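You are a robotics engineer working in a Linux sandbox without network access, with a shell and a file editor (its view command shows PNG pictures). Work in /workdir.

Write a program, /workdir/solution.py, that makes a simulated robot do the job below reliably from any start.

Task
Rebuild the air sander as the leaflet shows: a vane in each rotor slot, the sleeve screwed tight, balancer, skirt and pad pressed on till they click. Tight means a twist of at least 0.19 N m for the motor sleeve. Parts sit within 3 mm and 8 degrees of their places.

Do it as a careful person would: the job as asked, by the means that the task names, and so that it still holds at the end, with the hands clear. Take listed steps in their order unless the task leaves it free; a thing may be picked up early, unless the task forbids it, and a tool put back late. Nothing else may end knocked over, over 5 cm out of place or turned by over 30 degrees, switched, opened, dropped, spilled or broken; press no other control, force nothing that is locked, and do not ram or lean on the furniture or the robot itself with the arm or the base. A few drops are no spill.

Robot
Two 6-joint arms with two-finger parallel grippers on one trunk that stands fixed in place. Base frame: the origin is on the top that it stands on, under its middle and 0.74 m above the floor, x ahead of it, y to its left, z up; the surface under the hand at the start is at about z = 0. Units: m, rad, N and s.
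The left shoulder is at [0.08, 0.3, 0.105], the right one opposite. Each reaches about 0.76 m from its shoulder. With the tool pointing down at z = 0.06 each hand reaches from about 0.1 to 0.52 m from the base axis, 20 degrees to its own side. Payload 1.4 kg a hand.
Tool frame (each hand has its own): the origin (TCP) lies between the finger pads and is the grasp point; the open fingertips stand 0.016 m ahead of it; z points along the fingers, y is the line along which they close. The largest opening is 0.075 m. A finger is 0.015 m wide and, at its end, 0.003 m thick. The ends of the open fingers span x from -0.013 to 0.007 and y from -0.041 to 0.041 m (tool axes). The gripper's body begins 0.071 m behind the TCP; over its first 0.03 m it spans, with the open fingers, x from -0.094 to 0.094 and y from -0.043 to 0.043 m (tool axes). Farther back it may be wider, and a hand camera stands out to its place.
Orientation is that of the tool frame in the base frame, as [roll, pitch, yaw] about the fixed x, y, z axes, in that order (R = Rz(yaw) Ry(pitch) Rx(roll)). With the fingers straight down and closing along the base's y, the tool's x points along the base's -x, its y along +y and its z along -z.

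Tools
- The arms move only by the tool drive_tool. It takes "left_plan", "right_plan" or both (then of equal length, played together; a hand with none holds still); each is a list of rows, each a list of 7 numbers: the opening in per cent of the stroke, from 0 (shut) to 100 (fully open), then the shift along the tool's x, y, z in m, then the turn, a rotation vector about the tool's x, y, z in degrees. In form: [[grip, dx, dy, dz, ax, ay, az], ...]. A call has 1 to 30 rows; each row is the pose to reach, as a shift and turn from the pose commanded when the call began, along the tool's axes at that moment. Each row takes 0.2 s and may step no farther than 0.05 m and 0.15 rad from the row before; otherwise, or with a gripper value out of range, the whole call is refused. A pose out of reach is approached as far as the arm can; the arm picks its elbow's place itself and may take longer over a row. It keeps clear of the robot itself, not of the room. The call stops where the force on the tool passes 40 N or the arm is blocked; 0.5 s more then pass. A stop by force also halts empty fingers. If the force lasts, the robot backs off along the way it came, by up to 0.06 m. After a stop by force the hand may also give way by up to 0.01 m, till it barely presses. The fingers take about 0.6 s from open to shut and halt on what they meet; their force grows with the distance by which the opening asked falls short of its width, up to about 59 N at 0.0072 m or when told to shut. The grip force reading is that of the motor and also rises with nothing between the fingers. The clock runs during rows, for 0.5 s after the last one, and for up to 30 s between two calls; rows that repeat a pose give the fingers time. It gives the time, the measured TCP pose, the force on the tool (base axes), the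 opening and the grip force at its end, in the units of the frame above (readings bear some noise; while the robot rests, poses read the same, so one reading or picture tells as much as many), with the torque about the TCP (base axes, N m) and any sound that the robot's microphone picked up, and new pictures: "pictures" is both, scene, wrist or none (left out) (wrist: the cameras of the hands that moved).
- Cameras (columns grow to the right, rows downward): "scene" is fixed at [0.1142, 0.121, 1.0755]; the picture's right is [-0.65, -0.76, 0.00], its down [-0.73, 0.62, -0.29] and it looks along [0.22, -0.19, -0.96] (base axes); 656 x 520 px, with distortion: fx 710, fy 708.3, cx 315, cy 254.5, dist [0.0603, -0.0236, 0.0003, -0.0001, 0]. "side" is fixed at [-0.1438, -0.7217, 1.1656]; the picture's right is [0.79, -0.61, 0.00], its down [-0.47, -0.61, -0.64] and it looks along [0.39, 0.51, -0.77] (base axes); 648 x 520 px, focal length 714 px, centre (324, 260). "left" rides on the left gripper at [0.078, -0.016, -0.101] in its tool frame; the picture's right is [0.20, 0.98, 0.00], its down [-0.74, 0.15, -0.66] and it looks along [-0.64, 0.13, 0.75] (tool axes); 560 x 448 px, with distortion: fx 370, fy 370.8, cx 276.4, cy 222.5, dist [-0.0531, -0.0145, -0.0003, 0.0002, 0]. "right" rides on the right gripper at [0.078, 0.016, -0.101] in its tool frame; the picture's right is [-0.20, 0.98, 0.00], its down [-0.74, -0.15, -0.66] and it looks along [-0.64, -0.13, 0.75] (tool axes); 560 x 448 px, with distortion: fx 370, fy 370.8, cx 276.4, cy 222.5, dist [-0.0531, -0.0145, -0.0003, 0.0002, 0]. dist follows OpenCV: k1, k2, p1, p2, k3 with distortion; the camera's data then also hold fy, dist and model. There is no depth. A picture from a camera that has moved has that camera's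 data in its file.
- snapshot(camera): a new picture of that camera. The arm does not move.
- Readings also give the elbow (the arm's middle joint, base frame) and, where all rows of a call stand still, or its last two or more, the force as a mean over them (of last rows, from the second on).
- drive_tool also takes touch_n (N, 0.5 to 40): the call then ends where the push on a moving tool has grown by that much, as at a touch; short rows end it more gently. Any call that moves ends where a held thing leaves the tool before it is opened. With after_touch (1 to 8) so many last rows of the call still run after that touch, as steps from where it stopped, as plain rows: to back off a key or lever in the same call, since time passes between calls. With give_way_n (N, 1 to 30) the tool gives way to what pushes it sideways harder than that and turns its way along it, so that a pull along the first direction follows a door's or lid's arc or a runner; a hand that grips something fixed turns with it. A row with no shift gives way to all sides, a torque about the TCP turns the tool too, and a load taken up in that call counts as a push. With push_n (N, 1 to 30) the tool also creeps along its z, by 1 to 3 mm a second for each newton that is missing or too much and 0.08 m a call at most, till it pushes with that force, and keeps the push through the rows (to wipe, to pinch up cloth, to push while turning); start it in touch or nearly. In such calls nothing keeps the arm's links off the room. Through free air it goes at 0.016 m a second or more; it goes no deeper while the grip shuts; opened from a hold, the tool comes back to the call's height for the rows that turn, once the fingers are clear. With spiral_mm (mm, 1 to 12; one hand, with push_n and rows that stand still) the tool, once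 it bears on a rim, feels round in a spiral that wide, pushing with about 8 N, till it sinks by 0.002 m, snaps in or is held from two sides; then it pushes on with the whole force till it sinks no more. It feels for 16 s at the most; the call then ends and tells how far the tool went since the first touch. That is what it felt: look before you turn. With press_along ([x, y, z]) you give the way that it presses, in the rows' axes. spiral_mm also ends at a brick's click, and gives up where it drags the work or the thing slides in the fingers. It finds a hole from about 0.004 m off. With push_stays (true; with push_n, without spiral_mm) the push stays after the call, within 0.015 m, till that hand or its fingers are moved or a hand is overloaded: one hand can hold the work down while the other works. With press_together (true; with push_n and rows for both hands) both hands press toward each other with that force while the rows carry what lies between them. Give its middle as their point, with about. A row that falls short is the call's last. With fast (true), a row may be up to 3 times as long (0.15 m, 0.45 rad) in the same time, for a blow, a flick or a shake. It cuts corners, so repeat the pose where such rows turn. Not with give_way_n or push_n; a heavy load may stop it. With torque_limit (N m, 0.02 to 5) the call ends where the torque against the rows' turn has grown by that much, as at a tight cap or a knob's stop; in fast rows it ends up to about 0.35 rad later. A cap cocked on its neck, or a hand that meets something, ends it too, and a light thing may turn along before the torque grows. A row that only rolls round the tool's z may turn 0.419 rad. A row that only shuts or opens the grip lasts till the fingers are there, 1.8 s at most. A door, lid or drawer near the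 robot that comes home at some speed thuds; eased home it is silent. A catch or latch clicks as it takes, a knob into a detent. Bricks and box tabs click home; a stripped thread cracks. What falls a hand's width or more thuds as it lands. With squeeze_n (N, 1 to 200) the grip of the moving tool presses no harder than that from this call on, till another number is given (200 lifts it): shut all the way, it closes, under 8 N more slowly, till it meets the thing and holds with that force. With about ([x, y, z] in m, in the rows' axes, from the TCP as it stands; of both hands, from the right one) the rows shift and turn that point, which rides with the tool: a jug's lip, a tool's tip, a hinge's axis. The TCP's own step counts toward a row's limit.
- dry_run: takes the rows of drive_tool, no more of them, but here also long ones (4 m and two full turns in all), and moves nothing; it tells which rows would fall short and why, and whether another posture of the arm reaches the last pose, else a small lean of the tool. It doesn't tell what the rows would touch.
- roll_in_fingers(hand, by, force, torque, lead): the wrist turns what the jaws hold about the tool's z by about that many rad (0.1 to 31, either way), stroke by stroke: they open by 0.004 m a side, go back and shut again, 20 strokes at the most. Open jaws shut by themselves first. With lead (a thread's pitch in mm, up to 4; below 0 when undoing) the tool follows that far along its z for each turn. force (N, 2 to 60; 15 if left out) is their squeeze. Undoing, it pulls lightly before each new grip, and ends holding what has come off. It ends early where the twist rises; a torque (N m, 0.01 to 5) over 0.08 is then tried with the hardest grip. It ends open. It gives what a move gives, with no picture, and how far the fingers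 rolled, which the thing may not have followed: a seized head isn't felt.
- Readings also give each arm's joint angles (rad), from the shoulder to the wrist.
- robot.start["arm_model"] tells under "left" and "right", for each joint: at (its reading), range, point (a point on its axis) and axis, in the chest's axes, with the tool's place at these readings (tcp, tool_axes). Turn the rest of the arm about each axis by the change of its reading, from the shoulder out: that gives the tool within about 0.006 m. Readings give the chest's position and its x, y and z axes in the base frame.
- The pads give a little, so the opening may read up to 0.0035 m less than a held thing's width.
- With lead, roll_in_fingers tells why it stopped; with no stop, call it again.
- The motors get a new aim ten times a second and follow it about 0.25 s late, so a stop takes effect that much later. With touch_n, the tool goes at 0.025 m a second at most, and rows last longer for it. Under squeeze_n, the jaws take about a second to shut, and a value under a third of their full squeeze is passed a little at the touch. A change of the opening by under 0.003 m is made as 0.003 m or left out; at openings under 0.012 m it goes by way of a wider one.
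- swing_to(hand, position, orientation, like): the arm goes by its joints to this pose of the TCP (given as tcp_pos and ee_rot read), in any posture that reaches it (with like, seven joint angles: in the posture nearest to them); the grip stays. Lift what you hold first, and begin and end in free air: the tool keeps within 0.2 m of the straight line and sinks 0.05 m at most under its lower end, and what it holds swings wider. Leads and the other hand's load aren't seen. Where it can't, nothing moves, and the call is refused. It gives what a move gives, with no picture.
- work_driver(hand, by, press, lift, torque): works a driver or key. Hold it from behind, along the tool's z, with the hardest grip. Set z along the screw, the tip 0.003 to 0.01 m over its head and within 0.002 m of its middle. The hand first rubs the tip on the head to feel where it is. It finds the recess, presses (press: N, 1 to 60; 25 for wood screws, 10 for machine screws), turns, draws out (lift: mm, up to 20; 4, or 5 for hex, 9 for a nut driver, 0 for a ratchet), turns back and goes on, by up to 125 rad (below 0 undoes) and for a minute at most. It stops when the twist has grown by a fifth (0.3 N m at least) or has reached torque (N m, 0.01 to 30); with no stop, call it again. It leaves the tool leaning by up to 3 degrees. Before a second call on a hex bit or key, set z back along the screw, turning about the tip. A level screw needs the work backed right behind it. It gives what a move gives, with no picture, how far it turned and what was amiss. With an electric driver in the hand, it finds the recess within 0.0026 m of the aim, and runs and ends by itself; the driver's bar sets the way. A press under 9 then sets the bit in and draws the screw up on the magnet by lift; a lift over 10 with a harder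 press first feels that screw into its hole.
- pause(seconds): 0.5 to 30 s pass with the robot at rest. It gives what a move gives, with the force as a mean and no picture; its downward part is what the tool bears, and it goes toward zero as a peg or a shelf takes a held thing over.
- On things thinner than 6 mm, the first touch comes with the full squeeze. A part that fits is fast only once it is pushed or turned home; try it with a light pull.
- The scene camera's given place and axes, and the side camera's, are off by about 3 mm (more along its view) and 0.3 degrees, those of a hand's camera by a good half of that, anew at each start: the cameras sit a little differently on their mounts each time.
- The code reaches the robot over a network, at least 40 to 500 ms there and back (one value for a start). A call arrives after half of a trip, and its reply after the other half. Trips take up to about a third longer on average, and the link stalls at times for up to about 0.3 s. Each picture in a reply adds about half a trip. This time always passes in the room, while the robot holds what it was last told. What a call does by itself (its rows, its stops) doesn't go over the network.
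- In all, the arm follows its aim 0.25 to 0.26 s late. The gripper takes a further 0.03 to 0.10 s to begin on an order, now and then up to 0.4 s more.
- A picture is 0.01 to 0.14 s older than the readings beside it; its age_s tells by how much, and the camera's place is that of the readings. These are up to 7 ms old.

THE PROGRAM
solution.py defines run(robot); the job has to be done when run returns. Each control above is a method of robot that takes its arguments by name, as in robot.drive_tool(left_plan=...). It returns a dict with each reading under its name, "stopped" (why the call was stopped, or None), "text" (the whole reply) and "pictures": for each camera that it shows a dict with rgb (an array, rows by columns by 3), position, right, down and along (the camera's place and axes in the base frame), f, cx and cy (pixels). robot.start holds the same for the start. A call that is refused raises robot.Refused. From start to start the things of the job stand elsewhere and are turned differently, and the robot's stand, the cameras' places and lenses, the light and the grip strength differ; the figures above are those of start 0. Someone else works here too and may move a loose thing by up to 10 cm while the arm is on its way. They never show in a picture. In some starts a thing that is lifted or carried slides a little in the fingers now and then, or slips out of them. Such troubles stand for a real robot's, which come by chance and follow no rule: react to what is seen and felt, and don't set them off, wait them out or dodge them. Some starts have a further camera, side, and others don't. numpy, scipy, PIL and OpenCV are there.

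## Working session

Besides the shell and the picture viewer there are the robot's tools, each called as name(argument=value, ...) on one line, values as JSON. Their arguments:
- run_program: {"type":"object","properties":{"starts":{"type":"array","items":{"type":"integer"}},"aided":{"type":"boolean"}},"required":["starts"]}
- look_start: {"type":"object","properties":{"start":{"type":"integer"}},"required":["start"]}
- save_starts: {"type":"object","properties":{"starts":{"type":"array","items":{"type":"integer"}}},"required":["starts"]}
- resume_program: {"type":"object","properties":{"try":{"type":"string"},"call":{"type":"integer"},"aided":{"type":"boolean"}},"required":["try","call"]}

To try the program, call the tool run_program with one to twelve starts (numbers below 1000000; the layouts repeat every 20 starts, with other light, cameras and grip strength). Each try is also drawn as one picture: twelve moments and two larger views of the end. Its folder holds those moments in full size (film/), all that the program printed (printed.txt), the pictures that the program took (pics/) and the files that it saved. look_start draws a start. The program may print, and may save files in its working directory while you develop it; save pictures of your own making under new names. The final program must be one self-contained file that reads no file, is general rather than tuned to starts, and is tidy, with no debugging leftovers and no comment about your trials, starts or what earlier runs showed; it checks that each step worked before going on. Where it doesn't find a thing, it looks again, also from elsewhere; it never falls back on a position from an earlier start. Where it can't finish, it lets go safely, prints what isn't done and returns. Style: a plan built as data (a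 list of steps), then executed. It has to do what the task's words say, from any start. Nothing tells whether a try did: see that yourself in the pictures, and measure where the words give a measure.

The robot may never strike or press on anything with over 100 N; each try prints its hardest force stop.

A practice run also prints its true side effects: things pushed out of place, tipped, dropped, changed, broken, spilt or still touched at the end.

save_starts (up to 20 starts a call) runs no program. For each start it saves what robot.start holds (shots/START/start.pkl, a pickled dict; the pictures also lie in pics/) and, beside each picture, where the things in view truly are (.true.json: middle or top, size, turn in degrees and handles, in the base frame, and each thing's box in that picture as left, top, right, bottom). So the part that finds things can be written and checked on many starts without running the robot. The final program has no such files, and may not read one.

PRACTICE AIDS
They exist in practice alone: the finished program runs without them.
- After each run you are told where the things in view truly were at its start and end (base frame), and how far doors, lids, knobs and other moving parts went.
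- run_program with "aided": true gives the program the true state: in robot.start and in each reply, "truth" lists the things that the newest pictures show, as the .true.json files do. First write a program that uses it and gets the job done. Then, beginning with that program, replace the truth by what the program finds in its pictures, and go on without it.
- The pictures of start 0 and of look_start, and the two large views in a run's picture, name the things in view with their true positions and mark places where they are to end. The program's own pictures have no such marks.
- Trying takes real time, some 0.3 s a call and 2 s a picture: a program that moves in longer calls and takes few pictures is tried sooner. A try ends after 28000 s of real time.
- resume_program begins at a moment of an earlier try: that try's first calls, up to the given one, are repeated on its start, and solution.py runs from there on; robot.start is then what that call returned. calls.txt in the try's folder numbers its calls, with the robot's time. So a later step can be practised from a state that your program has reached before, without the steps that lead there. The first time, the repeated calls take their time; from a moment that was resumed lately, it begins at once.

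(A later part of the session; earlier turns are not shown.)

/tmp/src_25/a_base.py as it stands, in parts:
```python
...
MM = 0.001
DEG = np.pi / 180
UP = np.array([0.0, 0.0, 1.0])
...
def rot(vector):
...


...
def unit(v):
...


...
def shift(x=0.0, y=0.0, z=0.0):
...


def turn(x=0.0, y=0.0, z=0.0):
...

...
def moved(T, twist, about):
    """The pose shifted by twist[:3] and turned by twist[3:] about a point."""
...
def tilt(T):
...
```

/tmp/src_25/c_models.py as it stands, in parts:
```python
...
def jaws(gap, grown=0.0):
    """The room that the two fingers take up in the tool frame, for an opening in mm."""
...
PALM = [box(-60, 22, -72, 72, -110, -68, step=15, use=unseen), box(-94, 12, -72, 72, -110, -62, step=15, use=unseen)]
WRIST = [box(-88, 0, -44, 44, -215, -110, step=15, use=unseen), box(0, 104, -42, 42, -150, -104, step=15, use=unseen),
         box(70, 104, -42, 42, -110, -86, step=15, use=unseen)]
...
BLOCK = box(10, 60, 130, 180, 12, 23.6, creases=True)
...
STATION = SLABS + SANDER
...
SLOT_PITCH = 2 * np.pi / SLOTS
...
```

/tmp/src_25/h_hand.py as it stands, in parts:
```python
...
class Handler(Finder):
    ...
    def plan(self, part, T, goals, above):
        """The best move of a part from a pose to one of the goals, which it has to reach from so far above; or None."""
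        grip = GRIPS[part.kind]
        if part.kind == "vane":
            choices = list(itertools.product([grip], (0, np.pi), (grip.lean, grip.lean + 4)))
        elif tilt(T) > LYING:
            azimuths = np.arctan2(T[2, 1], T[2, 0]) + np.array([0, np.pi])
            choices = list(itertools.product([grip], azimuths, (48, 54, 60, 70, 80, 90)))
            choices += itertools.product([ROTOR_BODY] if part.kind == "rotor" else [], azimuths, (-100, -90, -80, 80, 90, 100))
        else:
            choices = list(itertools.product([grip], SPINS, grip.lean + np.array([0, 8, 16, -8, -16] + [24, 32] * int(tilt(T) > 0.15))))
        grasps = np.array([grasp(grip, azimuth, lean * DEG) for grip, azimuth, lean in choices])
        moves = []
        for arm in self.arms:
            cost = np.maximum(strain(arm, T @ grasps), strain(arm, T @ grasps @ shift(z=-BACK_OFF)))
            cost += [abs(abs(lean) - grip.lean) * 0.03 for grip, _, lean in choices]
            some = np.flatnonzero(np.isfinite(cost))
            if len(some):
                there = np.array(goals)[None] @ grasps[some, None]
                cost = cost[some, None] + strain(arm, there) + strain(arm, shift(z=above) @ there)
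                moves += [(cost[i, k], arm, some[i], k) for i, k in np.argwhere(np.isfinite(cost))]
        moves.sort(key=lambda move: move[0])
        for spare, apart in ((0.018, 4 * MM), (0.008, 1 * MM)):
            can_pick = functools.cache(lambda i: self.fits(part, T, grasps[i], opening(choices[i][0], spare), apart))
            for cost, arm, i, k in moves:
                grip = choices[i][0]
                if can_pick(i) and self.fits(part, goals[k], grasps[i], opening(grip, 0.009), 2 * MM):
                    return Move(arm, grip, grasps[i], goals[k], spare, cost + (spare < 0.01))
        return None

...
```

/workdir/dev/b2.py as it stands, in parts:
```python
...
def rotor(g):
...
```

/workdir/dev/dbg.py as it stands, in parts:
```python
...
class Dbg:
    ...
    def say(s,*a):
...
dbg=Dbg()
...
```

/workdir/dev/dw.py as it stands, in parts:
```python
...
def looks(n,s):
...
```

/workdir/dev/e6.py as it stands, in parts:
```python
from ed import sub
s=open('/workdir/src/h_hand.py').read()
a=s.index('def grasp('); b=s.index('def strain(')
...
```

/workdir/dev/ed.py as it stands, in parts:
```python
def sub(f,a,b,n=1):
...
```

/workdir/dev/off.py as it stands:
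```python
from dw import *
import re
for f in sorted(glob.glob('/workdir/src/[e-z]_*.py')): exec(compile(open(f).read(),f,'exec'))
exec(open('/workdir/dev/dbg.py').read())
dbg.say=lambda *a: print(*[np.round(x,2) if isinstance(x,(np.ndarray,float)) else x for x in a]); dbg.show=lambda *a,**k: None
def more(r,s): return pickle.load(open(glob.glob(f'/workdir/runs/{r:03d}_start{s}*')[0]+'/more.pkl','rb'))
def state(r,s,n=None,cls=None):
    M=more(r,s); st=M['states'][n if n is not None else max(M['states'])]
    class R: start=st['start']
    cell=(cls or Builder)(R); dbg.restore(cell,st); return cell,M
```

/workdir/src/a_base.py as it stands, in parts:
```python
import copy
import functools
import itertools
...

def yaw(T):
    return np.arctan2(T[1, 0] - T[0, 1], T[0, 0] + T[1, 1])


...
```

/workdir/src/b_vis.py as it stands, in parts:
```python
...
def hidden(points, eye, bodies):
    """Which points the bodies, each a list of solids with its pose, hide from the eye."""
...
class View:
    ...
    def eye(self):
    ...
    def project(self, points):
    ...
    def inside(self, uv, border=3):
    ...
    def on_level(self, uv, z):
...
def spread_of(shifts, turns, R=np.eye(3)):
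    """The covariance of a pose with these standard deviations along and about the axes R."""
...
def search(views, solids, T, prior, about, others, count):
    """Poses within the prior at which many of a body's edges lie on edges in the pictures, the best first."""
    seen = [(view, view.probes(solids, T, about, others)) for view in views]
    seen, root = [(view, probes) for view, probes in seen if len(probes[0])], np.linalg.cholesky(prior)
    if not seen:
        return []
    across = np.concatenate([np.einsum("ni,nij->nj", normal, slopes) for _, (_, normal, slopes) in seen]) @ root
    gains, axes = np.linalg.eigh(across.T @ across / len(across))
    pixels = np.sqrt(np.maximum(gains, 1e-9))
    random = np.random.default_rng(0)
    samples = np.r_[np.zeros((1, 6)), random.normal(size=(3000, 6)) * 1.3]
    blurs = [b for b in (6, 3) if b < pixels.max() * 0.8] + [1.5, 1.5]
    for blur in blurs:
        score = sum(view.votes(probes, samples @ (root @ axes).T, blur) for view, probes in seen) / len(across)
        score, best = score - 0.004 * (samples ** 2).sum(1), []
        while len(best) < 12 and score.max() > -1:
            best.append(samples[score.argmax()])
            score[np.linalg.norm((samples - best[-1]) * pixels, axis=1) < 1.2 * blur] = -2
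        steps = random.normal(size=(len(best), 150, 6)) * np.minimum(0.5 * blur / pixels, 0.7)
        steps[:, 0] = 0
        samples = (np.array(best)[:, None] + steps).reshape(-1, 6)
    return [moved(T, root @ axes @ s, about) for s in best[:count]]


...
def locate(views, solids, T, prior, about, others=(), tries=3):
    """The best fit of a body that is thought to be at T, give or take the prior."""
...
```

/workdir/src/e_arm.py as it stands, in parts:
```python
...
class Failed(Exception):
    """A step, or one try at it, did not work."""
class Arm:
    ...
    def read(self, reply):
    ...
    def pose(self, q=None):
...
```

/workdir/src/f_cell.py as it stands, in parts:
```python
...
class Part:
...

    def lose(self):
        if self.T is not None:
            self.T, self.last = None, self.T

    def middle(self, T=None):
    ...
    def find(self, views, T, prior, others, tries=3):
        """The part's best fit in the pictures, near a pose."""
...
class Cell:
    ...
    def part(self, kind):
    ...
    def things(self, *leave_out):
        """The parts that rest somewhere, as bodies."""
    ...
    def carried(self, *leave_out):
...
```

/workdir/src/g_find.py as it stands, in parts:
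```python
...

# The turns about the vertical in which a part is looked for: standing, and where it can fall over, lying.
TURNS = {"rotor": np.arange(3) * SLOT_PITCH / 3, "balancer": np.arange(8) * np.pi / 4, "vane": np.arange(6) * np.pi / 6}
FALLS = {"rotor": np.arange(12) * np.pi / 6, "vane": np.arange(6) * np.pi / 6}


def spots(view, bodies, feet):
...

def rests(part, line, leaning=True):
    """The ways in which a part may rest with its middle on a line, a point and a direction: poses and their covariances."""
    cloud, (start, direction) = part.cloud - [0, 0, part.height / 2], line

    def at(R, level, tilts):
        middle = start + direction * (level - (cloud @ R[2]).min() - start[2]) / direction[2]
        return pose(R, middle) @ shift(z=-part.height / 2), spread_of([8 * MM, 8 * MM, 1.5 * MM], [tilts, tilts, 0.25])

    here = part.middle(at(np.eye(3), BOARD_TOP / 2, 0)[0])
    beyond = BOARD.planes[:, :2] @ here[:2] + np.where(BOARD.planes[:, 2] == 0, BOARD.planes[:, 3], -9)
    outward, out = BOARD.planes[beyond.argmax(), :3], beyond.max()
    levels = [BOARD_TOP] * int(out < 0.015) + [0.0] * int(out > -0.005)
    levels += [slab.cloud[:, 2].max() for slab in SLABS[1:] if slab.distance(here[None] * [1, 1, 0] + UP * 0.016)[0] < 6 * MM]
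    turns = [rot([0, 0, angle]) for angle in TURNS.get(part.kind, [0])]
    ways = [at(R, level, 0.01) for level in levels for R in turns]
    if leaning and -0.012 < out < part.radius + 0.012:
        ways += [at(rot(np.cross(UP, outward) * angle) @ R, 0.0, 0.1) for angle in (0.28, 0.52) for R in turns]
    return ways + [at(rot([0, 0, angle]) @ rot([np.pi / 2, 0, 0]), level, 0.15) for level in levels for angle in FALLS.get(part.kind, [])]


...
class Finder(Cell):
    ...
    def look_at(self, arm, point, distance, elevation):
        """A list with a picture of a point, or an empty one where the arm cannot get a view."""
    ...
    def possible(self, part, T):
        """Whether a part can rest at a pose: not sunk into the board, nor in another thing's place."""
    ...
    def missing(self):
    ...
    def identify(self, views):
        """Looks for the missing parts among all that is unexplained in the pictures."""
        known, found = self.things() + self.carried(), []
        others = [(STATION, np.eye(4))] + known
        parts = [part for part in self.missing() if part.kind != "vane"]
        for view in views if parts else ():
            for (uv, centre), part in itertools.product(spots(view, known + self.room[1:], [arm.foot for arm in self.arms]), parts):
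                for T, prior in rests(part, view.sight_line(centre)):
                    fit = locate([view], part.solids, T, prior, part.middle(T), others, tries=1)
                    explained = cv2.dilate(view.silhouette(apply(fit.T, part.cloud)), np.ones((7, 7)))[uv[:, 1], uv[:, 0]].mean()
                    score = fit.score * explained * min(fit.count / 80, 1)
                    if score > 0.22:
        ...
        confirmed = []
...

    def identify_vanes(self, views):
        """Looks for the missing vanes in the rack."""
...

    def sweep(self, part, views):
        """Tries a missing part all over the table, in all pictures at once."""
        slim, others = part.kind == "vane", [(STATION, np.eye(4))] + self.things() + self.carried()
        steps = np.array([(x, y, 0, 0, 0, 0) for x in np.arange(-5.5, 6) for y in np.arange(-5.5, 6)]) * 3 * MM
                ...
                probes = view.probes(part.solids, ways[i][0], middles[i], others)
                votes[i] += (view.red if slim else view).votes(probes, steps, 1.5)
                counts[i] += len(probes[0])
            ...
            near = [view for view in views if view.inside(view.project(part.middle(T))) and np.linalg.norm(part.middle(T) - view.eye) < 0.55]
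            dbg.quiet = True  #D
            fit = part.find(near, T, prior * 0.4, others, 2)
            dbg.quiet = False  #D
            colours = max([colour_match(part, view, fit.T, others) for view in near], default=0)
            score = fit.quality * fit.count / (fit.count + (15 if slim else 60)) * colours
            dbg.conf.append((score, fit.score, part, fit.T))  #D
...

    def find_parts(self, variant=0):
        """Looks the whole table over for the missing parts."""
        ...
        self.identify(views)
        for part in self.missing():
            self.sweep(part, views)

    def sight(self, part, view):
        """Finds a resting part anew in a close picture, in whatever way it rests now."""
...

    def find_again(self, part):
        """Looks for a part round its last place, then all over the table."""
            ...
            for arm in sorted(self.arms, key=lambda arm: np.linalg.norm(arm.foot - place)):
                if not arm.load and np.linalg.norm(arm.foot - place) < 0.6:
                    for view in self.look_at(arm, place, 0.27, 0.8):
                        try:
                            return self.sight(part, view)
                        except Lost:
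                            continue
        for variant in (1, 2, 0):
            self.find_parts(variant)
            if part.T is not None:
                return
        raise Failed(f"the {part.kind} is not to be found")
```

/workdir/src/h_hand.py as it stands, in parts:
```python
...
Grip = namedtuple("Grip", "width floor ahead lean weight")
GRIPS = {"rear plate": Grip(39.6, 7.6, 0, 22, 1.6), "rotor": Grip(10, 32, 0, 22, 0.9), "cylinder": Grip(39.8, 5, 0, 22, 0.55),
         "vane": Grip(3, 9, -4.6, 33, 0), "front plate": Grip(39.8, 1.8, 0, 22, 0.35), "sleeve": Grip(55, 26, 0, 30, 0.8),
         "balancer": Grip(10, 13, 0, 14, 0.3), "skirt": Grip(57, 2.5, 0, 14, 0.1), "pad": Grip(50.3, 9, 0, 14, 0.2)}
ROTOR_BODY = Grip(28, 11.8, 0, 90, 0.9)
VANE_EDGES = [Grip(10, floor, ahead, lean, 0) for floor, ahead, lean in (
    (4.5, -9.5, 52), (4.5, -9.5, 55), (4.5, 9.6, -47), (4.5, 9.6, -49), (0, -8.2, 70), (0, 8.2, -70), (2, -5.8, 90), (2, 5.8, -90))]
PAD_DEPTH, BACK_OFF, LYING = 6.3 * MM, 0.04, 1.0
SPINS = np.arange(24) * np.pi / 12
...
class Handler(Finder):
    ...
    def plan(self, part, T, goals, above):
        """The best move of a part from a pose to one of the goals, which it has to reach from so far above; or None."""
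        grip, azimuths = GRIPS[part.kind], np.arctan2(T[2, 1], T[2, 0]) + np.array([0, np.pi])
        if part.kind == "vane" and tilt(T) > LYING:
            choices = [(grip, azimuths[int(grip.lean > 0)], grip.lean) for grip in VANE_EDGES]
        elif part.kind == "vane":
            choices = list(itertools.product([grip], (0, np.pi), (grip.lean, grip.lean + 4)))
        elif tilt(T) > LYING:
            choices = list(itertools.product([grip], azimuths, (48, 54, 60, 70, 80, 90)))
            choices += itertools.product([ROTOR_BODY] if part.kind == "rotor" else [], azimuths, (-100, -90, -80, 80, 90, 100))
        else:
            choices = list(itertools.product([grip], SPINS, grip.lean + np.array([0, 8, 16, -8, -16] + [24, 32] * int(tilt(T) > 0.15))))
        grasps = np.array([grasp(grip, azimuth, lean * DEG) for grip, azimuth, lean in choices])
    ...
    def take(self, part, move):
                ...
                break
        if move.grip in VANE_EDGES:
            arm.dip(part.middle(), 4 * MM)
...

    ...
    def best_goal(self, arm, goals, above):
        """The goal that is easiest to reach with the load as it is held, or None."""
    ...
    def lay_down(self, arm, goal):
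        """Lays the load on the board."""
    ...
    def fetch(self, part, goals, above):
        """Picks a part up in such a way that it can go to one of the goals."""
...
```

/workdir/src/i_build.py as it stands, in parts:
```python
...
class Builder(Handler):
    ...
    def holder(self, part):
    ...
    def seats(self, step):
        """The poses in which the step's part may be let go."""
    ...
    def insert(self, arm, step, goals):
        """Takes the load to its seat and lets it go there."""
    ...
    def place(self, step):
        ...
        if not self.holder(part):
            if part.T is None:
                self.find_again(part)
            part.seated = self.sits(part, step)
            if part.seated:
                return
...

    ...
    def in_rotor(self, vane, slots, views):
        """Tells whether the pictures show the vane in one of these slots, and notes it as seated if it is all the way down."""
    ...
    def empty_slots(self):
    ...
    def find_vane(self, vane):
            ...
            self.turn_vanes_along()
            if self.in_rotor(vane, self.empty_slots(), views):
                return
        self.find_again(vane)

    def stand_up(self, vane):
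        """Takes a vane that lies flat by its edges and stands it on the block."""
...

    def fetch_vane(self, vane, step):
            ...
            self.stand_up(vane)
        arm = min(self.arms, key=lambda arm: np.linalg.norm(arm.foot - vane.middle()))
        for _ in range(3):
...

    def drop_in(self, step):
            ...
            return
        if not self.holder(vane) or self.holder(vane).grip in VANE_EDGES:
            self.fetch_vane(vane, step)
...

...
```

```bash
cd /workdir/dev; export OMP_NUM_THREADS=1 OPENBLAS_NUM_THREADS=1; cat > /tmp/e.py <<'E'
import sys; sys.path.insert(0,'/workdir/dev')
from ed import sub
sub('g','''# The turns about the vertical in which a part is looked for: standing, and where it can fall over, lying.
TURNS = {"rotor": np.arange(3) * SLOT_PITCH / 3, "balancer": np.arange(8) * np.pi / 4, "vane": np.arange(6) * np.pi / 6}
FALLS = {"rotor": np.arange(12) * np.pi / 6, "vane": np.arange(6) * np.pi / 6}
''','''# The turns about the vertical in which a part is looked for: standing, and where it can fall over, lying.
TURNS = {"rotor": np.arange(3) * SLOT_PITCH / 3, "balancer": np.arange(8) * np.pi / 4}
FALLS = {"rotor": np.arange(12) * np.pi / 6}
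ANY_WAY_ROUND = Rotation.create_group("I").as_matrix() @ rot([0.4, 0.3, 0.2])
''')
sub('g','''    if part.kind == "vane":
        return min(np.mean((red - green > 0.55) & (green - blue < 0.45)) / 0.45, 1)
''','')
sub('g','''def rests(''','''def red_patches(view, bodies):
    """The middles of the red patches that the bodies do not explain."""
    red, green, blue = np.log(view.smooth + 4).transpose(2, 0, 1)
    _, _, stats, centres = cv2.connectedComponentsWithStats(((red - green > 0.6) & (green - blue < 0.4)).astype(np.uint8))
    centres = centres[(stats[:, cv2.CC_STAT_AREA] > 30) & (stats[:, cv2.CC_STAT_AREA] < 6000)]
    return centres[~hidden(view.on_level(centres, 0.0), view.eye, bodies + view.screens)] if len(centres) else centres


def rests(''')
sub('g','''        slim, others = part.kind == "vane", [(STATION''','''        others = [(STATION''')
sub('g','(view.red if slim else view).votes','view.votes')
sub('g','(15 if slim else 60)) * colours','60) * colours')
sub('g','''            dbg.quiet = True  #D
            fit = part.find(near, T, prior * 0.4, others, 2)
            dbg.quiet = False  #D
''','''            fit = locate(near, part.solids, T, prior * 0.4, part.middle(T), others, 2)
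''')
sub('g','''        for part in self.missing():
            self.sweep(part, views)
''','''        for part in self.missing():
            (self.track_vane if part.kind == "vane" else self.sweep)(part, views)
''')
sub('g','''    def sweep(self''','''    def track_vane(self, vane, views):
        """Looks for a missing vane, any way round, behind each red patch on the table or on top of the rotor."""
        others, places = [(STATION, np.eye(4))] + self.things() + self.carried(), []
        known = [(p.solids, p.T) for p in self.parts if p.kind == "vane" and p.T is not None] + self.room[1:]
        for view in views:
            for pixel in red_patches(view, known):
                low, high = [view.on_level([pixel], z)[0] for z in (0.021, 0.118)]
                places += [(np.linalg.norm(low - view.eye), view, low)] if np.hypot(*low[:2]) > 0.035 and abs(low[0]) < 0.25 else []
                places += [(np.linalg.norm(high - view.eye), view, high)] if np.hypot(*high[:2]) < 0.022 else []
        best, tried = 0.4, []
        for distance, view, place in sorted(places, key=lambda entry: entry[0]):
            if distance < 0.5 and all(np.linalg.norm(place - other) > 0.015 for other in tried):
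                tried.append(place)
                near = sorted((v for v in views if v.inside(v.project(place), 10)), key=lambda v: np.linalg.norm(v.eye - place))[:4]
                prior = spread_of(2 * MM, 0.22)
                prior[:3, :3] += np.outer(*[unit(place - view.eye) * 8 * MM] * 2)
                dbg.quiet = True  #D
                fits = [vane.find(near, pose(R, place) @ shift(z=-vane.height / 2), prior, others, 1) for R in ANY_WAY_ROUND]
                fits = [vane.find(near, levelled(fit.T, vane.middle(fit.T)), spread_of(1.5 * MM, [0.015, 0.015, 0.1]), others)
                        for fit in sorted(fits, key=lambda fit: -fit.quality)[:8]]
                dbg.quiet = False  #D
                for fit in fits:
                    score = fit.quality * fit.count / (fit.count + 12)
                    dbg.conf.append((score, fit.score, vane, fit.T))  #D
                    if score > best and self.possible(vane, fit.T):
                        best, vane.T = score, fit.T if fit.T[2, 2] > 0 else vane.upturned(fit.T)
        dbg.say("tracked", len(tried), best, vane.T is not None and (vane.middle() * 1e3, np.arccos(np.abs(vane.T[2, :3])) / DEG))  #D

    def sweep(self''')
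sub('g','''                if not arm.load and np.linalg.norm(arm.foot - place) < 0.6:
                    for view in self.look_at(arm, place, 0.27, 0.8):
                        try:
                            return self.sight(part, view)
                        except Lost:
                            continue
''','''                if part.T is None and not arm.load and np.linalg.norm(arm.foot - place) < 0.6:
                    self.look_closely(arm, part, place)
''')
sub('g','''            self.find_parts(variant)
            if part.T is not None:
                return
        raise Failed''','''            if part.T is None:
                self.find_parts(variant)
        if part.T is None:
            raise Failed''')
sub('g','''    def find_again(self''','''    def look_closely(self, arm, part, place):
        """Looks for a missing part round a place."""
        views = self.look_at(arm, place, 0.27, 0.8)
        if part.kind == "vane":
            views += self.look_at(arm, place, 0.19, 0.55) + self.look_at(arm, place, 0.19, 1.1)
            self.identify_vanes(views)
            if part.T is None:
                self.track_vane(part, views)
        elif views:
            with contextlib.suppress(Lost):
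                self.sight(part, views[0])

    def find_again(self''')
sub('a','import copy\n','import contextlib\nimport copy\n')
sub('a','''def yaw(T):''','''def levelled(T, about):
    """The pose with that axis made upright which nearly is."""
    axis = T[:3, np.abs(T[2, :3]).argmax()]
    lean = np.cross(axis * np.sign(axis[2]), UP)
    return moved(T, np.r_[0, 0, 0, lean], about) if np.linalg.norm(lean) < 0.17 else T


def yaw(T):''')
sub('f','''    def lose(self):''','''    def upturned(self, T):
        return T @ shift(z=self.height) @ turn(x=np.pi)

    def lose(self):''')
s=open('/workdir/src/h_hand.py').read()
a=s.index('VANE_EDGES = ['); b=s.index('PAD_DEPTH, BACK_OFF')
s=s[:a]+'''FALLEN_VANE = [Grip(width, floor, ahead * side, lean * side, 0) for side in (1, -1) for width, floor, ahead, lean in (
    (3, 9, -4.6, 35), (3, 9, -6.5, 49), (3, 9, -6.5, 54), (3, 9, -6.5, 60), (3, 2, -3, 90),
    (10, 9, -3, 25), (10, 4.5, -10.4, 47), (10, 4.5, -10.4, 51), (10, 4.5, -10.3, 55), (10, 0, -9, 70), (10, 2, -6.6, 90))]
'''+s[b:]
s=s.replace('''        grip, azimuths = GRIPS[part.kind], np.arctan2(T[2, 1], T[2, 0]) + np.array([0, np.pi])
        if part.kind == "vane" and tilt(T) > LYING:
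            choices = [(grip, azimuths[int(grip.lean > 0)], grip.lean) for grip in VANE_EDGES]
''','''        grip = GRIPS[part.kind]
        if part.kind == "vane" and tilt(T) > TILTED:
            choices = [(grip, side + np.pi / 2 * (grip.width > 3), grip.lean) for grip in FALLEN_VANE for side in (0, np.pi)]
''').replace('''        elif tilt(T) > LYING:
            choices''','''        elif tilt(T) > LYING:
            azimuths = np.arctan2(T[2, 1], T[2, 0]) + np.array([0, np.pi])
            choices''').replace('PAD_DEPTH, BACK_OFF, LYING = 6.3 * MM, 0.04, 1.0','PAD_DEPTH, BACK_OFF, TILTED, LYING = 6.3 * MM, 0.04, 0.15, 1.0').replace('int(tilt(T) > 0.15)','int(tilt(T) > TILTED)')
s=s.replace('if move.grip in VANE_EDGES:','if slim and move.grip.width > 3:')
open('/workdir/src/h_hand.py','w').write(s)
s=open('/workdir/src/i_build.py').read()
a=s.index('    def stand_up('); b=s.index('        arm = min(self.arms, key=lambda arm: np.linalg.norm(arm.foot - vane.middle()))')
s=s[:a]+'''    def turn_end_up(self, vane, goals, above):
        """Names that end of a fallen vane its top with which it can go to one of the goals. Tells whether there is one."""
        for T in [vane.T] + [vane.upturned(vane.T)] * int(tilt(vane.T) > LYING):
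            if self.plan(vane, T, goals, above):
                vane.T = T
                return True
        return False

    def stand_up(self, vane):
        """Stands a fallen vane on the block."""
        stands = [shift(*BLOCK.middle[:2] + [x, y], BLOCK.cloud[:, 2].max()) @ turn(z=angle)
                  for x, y in itertools.product((-0.014, 0.014), repeat=2) for angle in SPINS]
        stands = [T for T in stands if self.plan(vane, T, [T], 0.02)]
        if not self.holder(vane):
            self.turn_end_up(vane, stands, 0.02)
            self.fetch(vane, stands, 0.02)
        arm = self.holder(vane)
        goal = self.best_goal(arm, stands, 0.02)
        if goal is None:
            raise Failed("a vane cannot be stood up")
        self.lay_down(arm, goal)

    def fetch_vane(self, vane, step):
        """Picks a vane up by its faces, first turning an empty slot toward the arm if none is at hand."""
        above = (step.clear + 10) * MM
        if self.holder(vane) or (tilt(vane.T) > TILTED and not self.turn_end_up(vane, self.seats(step), above)):
            self.stand_up(vane)
'''+s[b:]
s=s.replace('self.holder(vane).grip in VANE_EDGES','self.holder(vane).grip.width > 3')
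s=s.replace('''            if self.in_rotor(vane, self.empty_slots(), views):
                return
        self.find_again(vane)
''','''            self.track_vane(vane, views)
            if self.in_rotor(vane, self.empty_slots(), views):
                return
        self.find_again(vane)
''').replace('''            self.track_vane(vane, views)
            if self.in_rotor(vane, self.empty_slots(), views):
                return
''','''            if not self.in_rotor(vane, self.empty_slots(), views):
                self.track_vane(vane, views)
''')
open('/workdir/src/i_build.py','w').write(s)
E
python3 /tmp/e.py; cat > d11.py <<'E'
from det import *
for a in sys.argv[1:]:
    s,n0,n1,st=map(int,a.split(':')); cell,M=state(26,s,st); L=[l for l in looks(26,s) if n0<=l['n']<=n1]; V=[]
    for l in L:
        v=view(l); v.screens+=[(jaws(75,2.)+PALM+WRIST,l['other'][0])]; V.append(v)
    for p,(k,T,_) in zip(cell.parts,L[0]['parts']): p.T=T
    for b in cell.arms: b.load=None
    for p in cell.missing():
        t0=time.time(); dbg.conf=[]; cell.track_vane(p,V); print(a,len(V),'%.0fs'%(time.time()-t0),[(round(c[0],2),np.round(np.arccos(np.abs(c[3][2,:3]))/DEG).tolist()) for c in dbg.conf[:8]])
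E
python3 - <<'E'
from off import *
for s in (45,47,50,59): print(s,list(more(26,s)['states']))
E
```

```text
45 [35, 81, 165, 189, 260]
47 [35, 37, 100, 110, 120]
50 [35, 153, 255, 357, 423]
59 [35, 91, 101, 111, 193, 262, 287, 311]
```

```bash
cd /workdir; ls; wc -l src/*; cat dev/mk; cat dev/y1.py; cat dev/y2.py; cat dev/d11.py
```

```text
__pycache__
dev
pics
runs
shots
solution.py
src
start0
v
    97 src/a_base.py
   348 src/b_vis.py
   106 src/c_models.py
    66 src/d_chain.py
   197 src/e_arm.py
   211 src/f_cell.py
   287 src/g_find.py
   239 src/h_hand.py
   361 src/i_build.py
    27 src/j_run.py
  1939 total
#!/bin/bash
# mk script.py [run start call]
cd /workdir; cat src/[a-z]_*.py dev/dbg.py > solution.py
if [ -n "$2" ]; then python3 - "$@" >> solution.py <<'F'
import sys,pickle,base64,glob
_,_,r,s,c=sys.argv; d=glob.glob(f'/workdir/runs/{int(r):03d}_start{s}*')[0]
st=pickle.load(open(d+'/more.pkl','rb'))['states'][int(c)]
print('RESUME=pickle.loads(base64.b64decode(%r))'%base64.b64encode(pickle.dumps(st)))
F
else echo "RESUME=None" >> solution.py; fi
cat dev/$1 >> solution.py; python3 -m py_compile solution.py
STOP=99
def run(robot):
    b=Builder(proxied(robot)); first=0; failure=None
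    try:
        if RESUME: dbg.restore(b,RESUME); first=RESUME['cell']['step']
        else: failure=b.attempt(b.set_up,tries=2)
        for i in range(first,min(STOP,len(PLAN))):
            if failure: break
            dbg.step=i; dbg.mark(b,'STEP %d %s'%(i,PLAN[i].kind))
            failure=b.attempt(getattr(b,PLAN[i].action),PLAN[i],tries=3)
        print('failure',failure,'at',getattr(dbg,'step',None)); dbg.step=getattr(dbg,'step',0)+(not failure); dbg.mark(b,'END')
        b.attempt(b.clear_hands,tries=2)
    except Exception:
        import traceback; dbg.say('CRASH',traceback.format_exc()); print("CRASH")
    finally: dbg.dump(); print('real %.0f'%(time.time()-dbg.t0))


def run(robot):
    b=Builder(proxied(robot)); R=np.random.default_rng(int(robot.start['left_tcp_pos'][0]*1e4))
    def truth():
        dbg.say('TRUTH',[(np.round((np.array(t['centre'])-O)*1e3,1).tolist(),t['tilt'],t['yaw']) for t in dbg.truth.get('vane',[])])
    try:
        b.attempt(b.set_up,tries=2)
        c=[t for t in robot.start['truth'] if t['name']=='sander work board'][0]['centre']; O=np.array([c[0]-.005,c[1]+.005,0])
        vanes=[p for p in b.parts if p.kind=='vane']
        for k,vane in zip(range(3),(vanes[3],vanes[1],vanes[2])):
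            dbg.mark(b,'DROP %d'%k)
            def drop():
                b.fetch(vane,[vane.T],.02); arm=b.holder(vane)
                if k: arm.slide(shift(-.035*k+R.uniform(-.01,.01),R.uniform(-.02,.02),.02*k)@arm.pose())
                arm.set_opening(.03); vane.T=arm.pose()@arm.hold; arm.load=None; vane.lose(); b.back_away(arm); b.look(arm); truth()
            if b.attempt(drop,tries=2): continue
            def again():
                if vane.T is None: b.find_vane(vane)
                truth(); dbg.say('VANE',vane.middle()*1e3,tilt(vane.T)/DEG)
                if b.holder(vane) or tilt(vane.T)>LYING: b.stand_up(vane); b.look(b.arms[0]); truth()
                b.fetch(vane,[vane.T],.02); truth()
                arm=b.holder(vane); b.lay_down(arm,pose(rot([0,0,yaw(arm.pose()@arm.hold)]),[-.02*k-.03,.31,.012]) if 1 else 0)
            print(k,b.attempt(again,tries=3))
    except Exception:
        import traceback; dbg.say('CRASH',traceback.format_exc()); print("CRASH")
    finally: dbg.dump(); print('real %.0f'%(time.time()-dbg.t0))
from det import *
for a in sys.argv[1:]:
    s,n0,n1,st=map(int,a.split(':')); cell,M=state(26,s,st); L=[l for l in looks(26,s) if n0<=l['n']<=n1]; V=[]
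    for l in L:
        v=view(l); v.screens+=[(jaws(75,2.)+PALM+WRIST,l['other'][0])]; V.append(v)
    for p,(k,T,_) in zip(cell.parts,L[0]['parts']): p.T=T
    for b in cell.arms: b.load=None
    for p in cell.missing():
        t0=time.time(); dbg.conf=[]; cell.track_vane(p,V); print(a,len(V),'%.0fs'%(time.time()-t0),[(round(c[0],2),np.round(np.arccos(np.abs(c[3][2,:3]))/DEG).tolist()) for c in dbg.conf[:8]])
```

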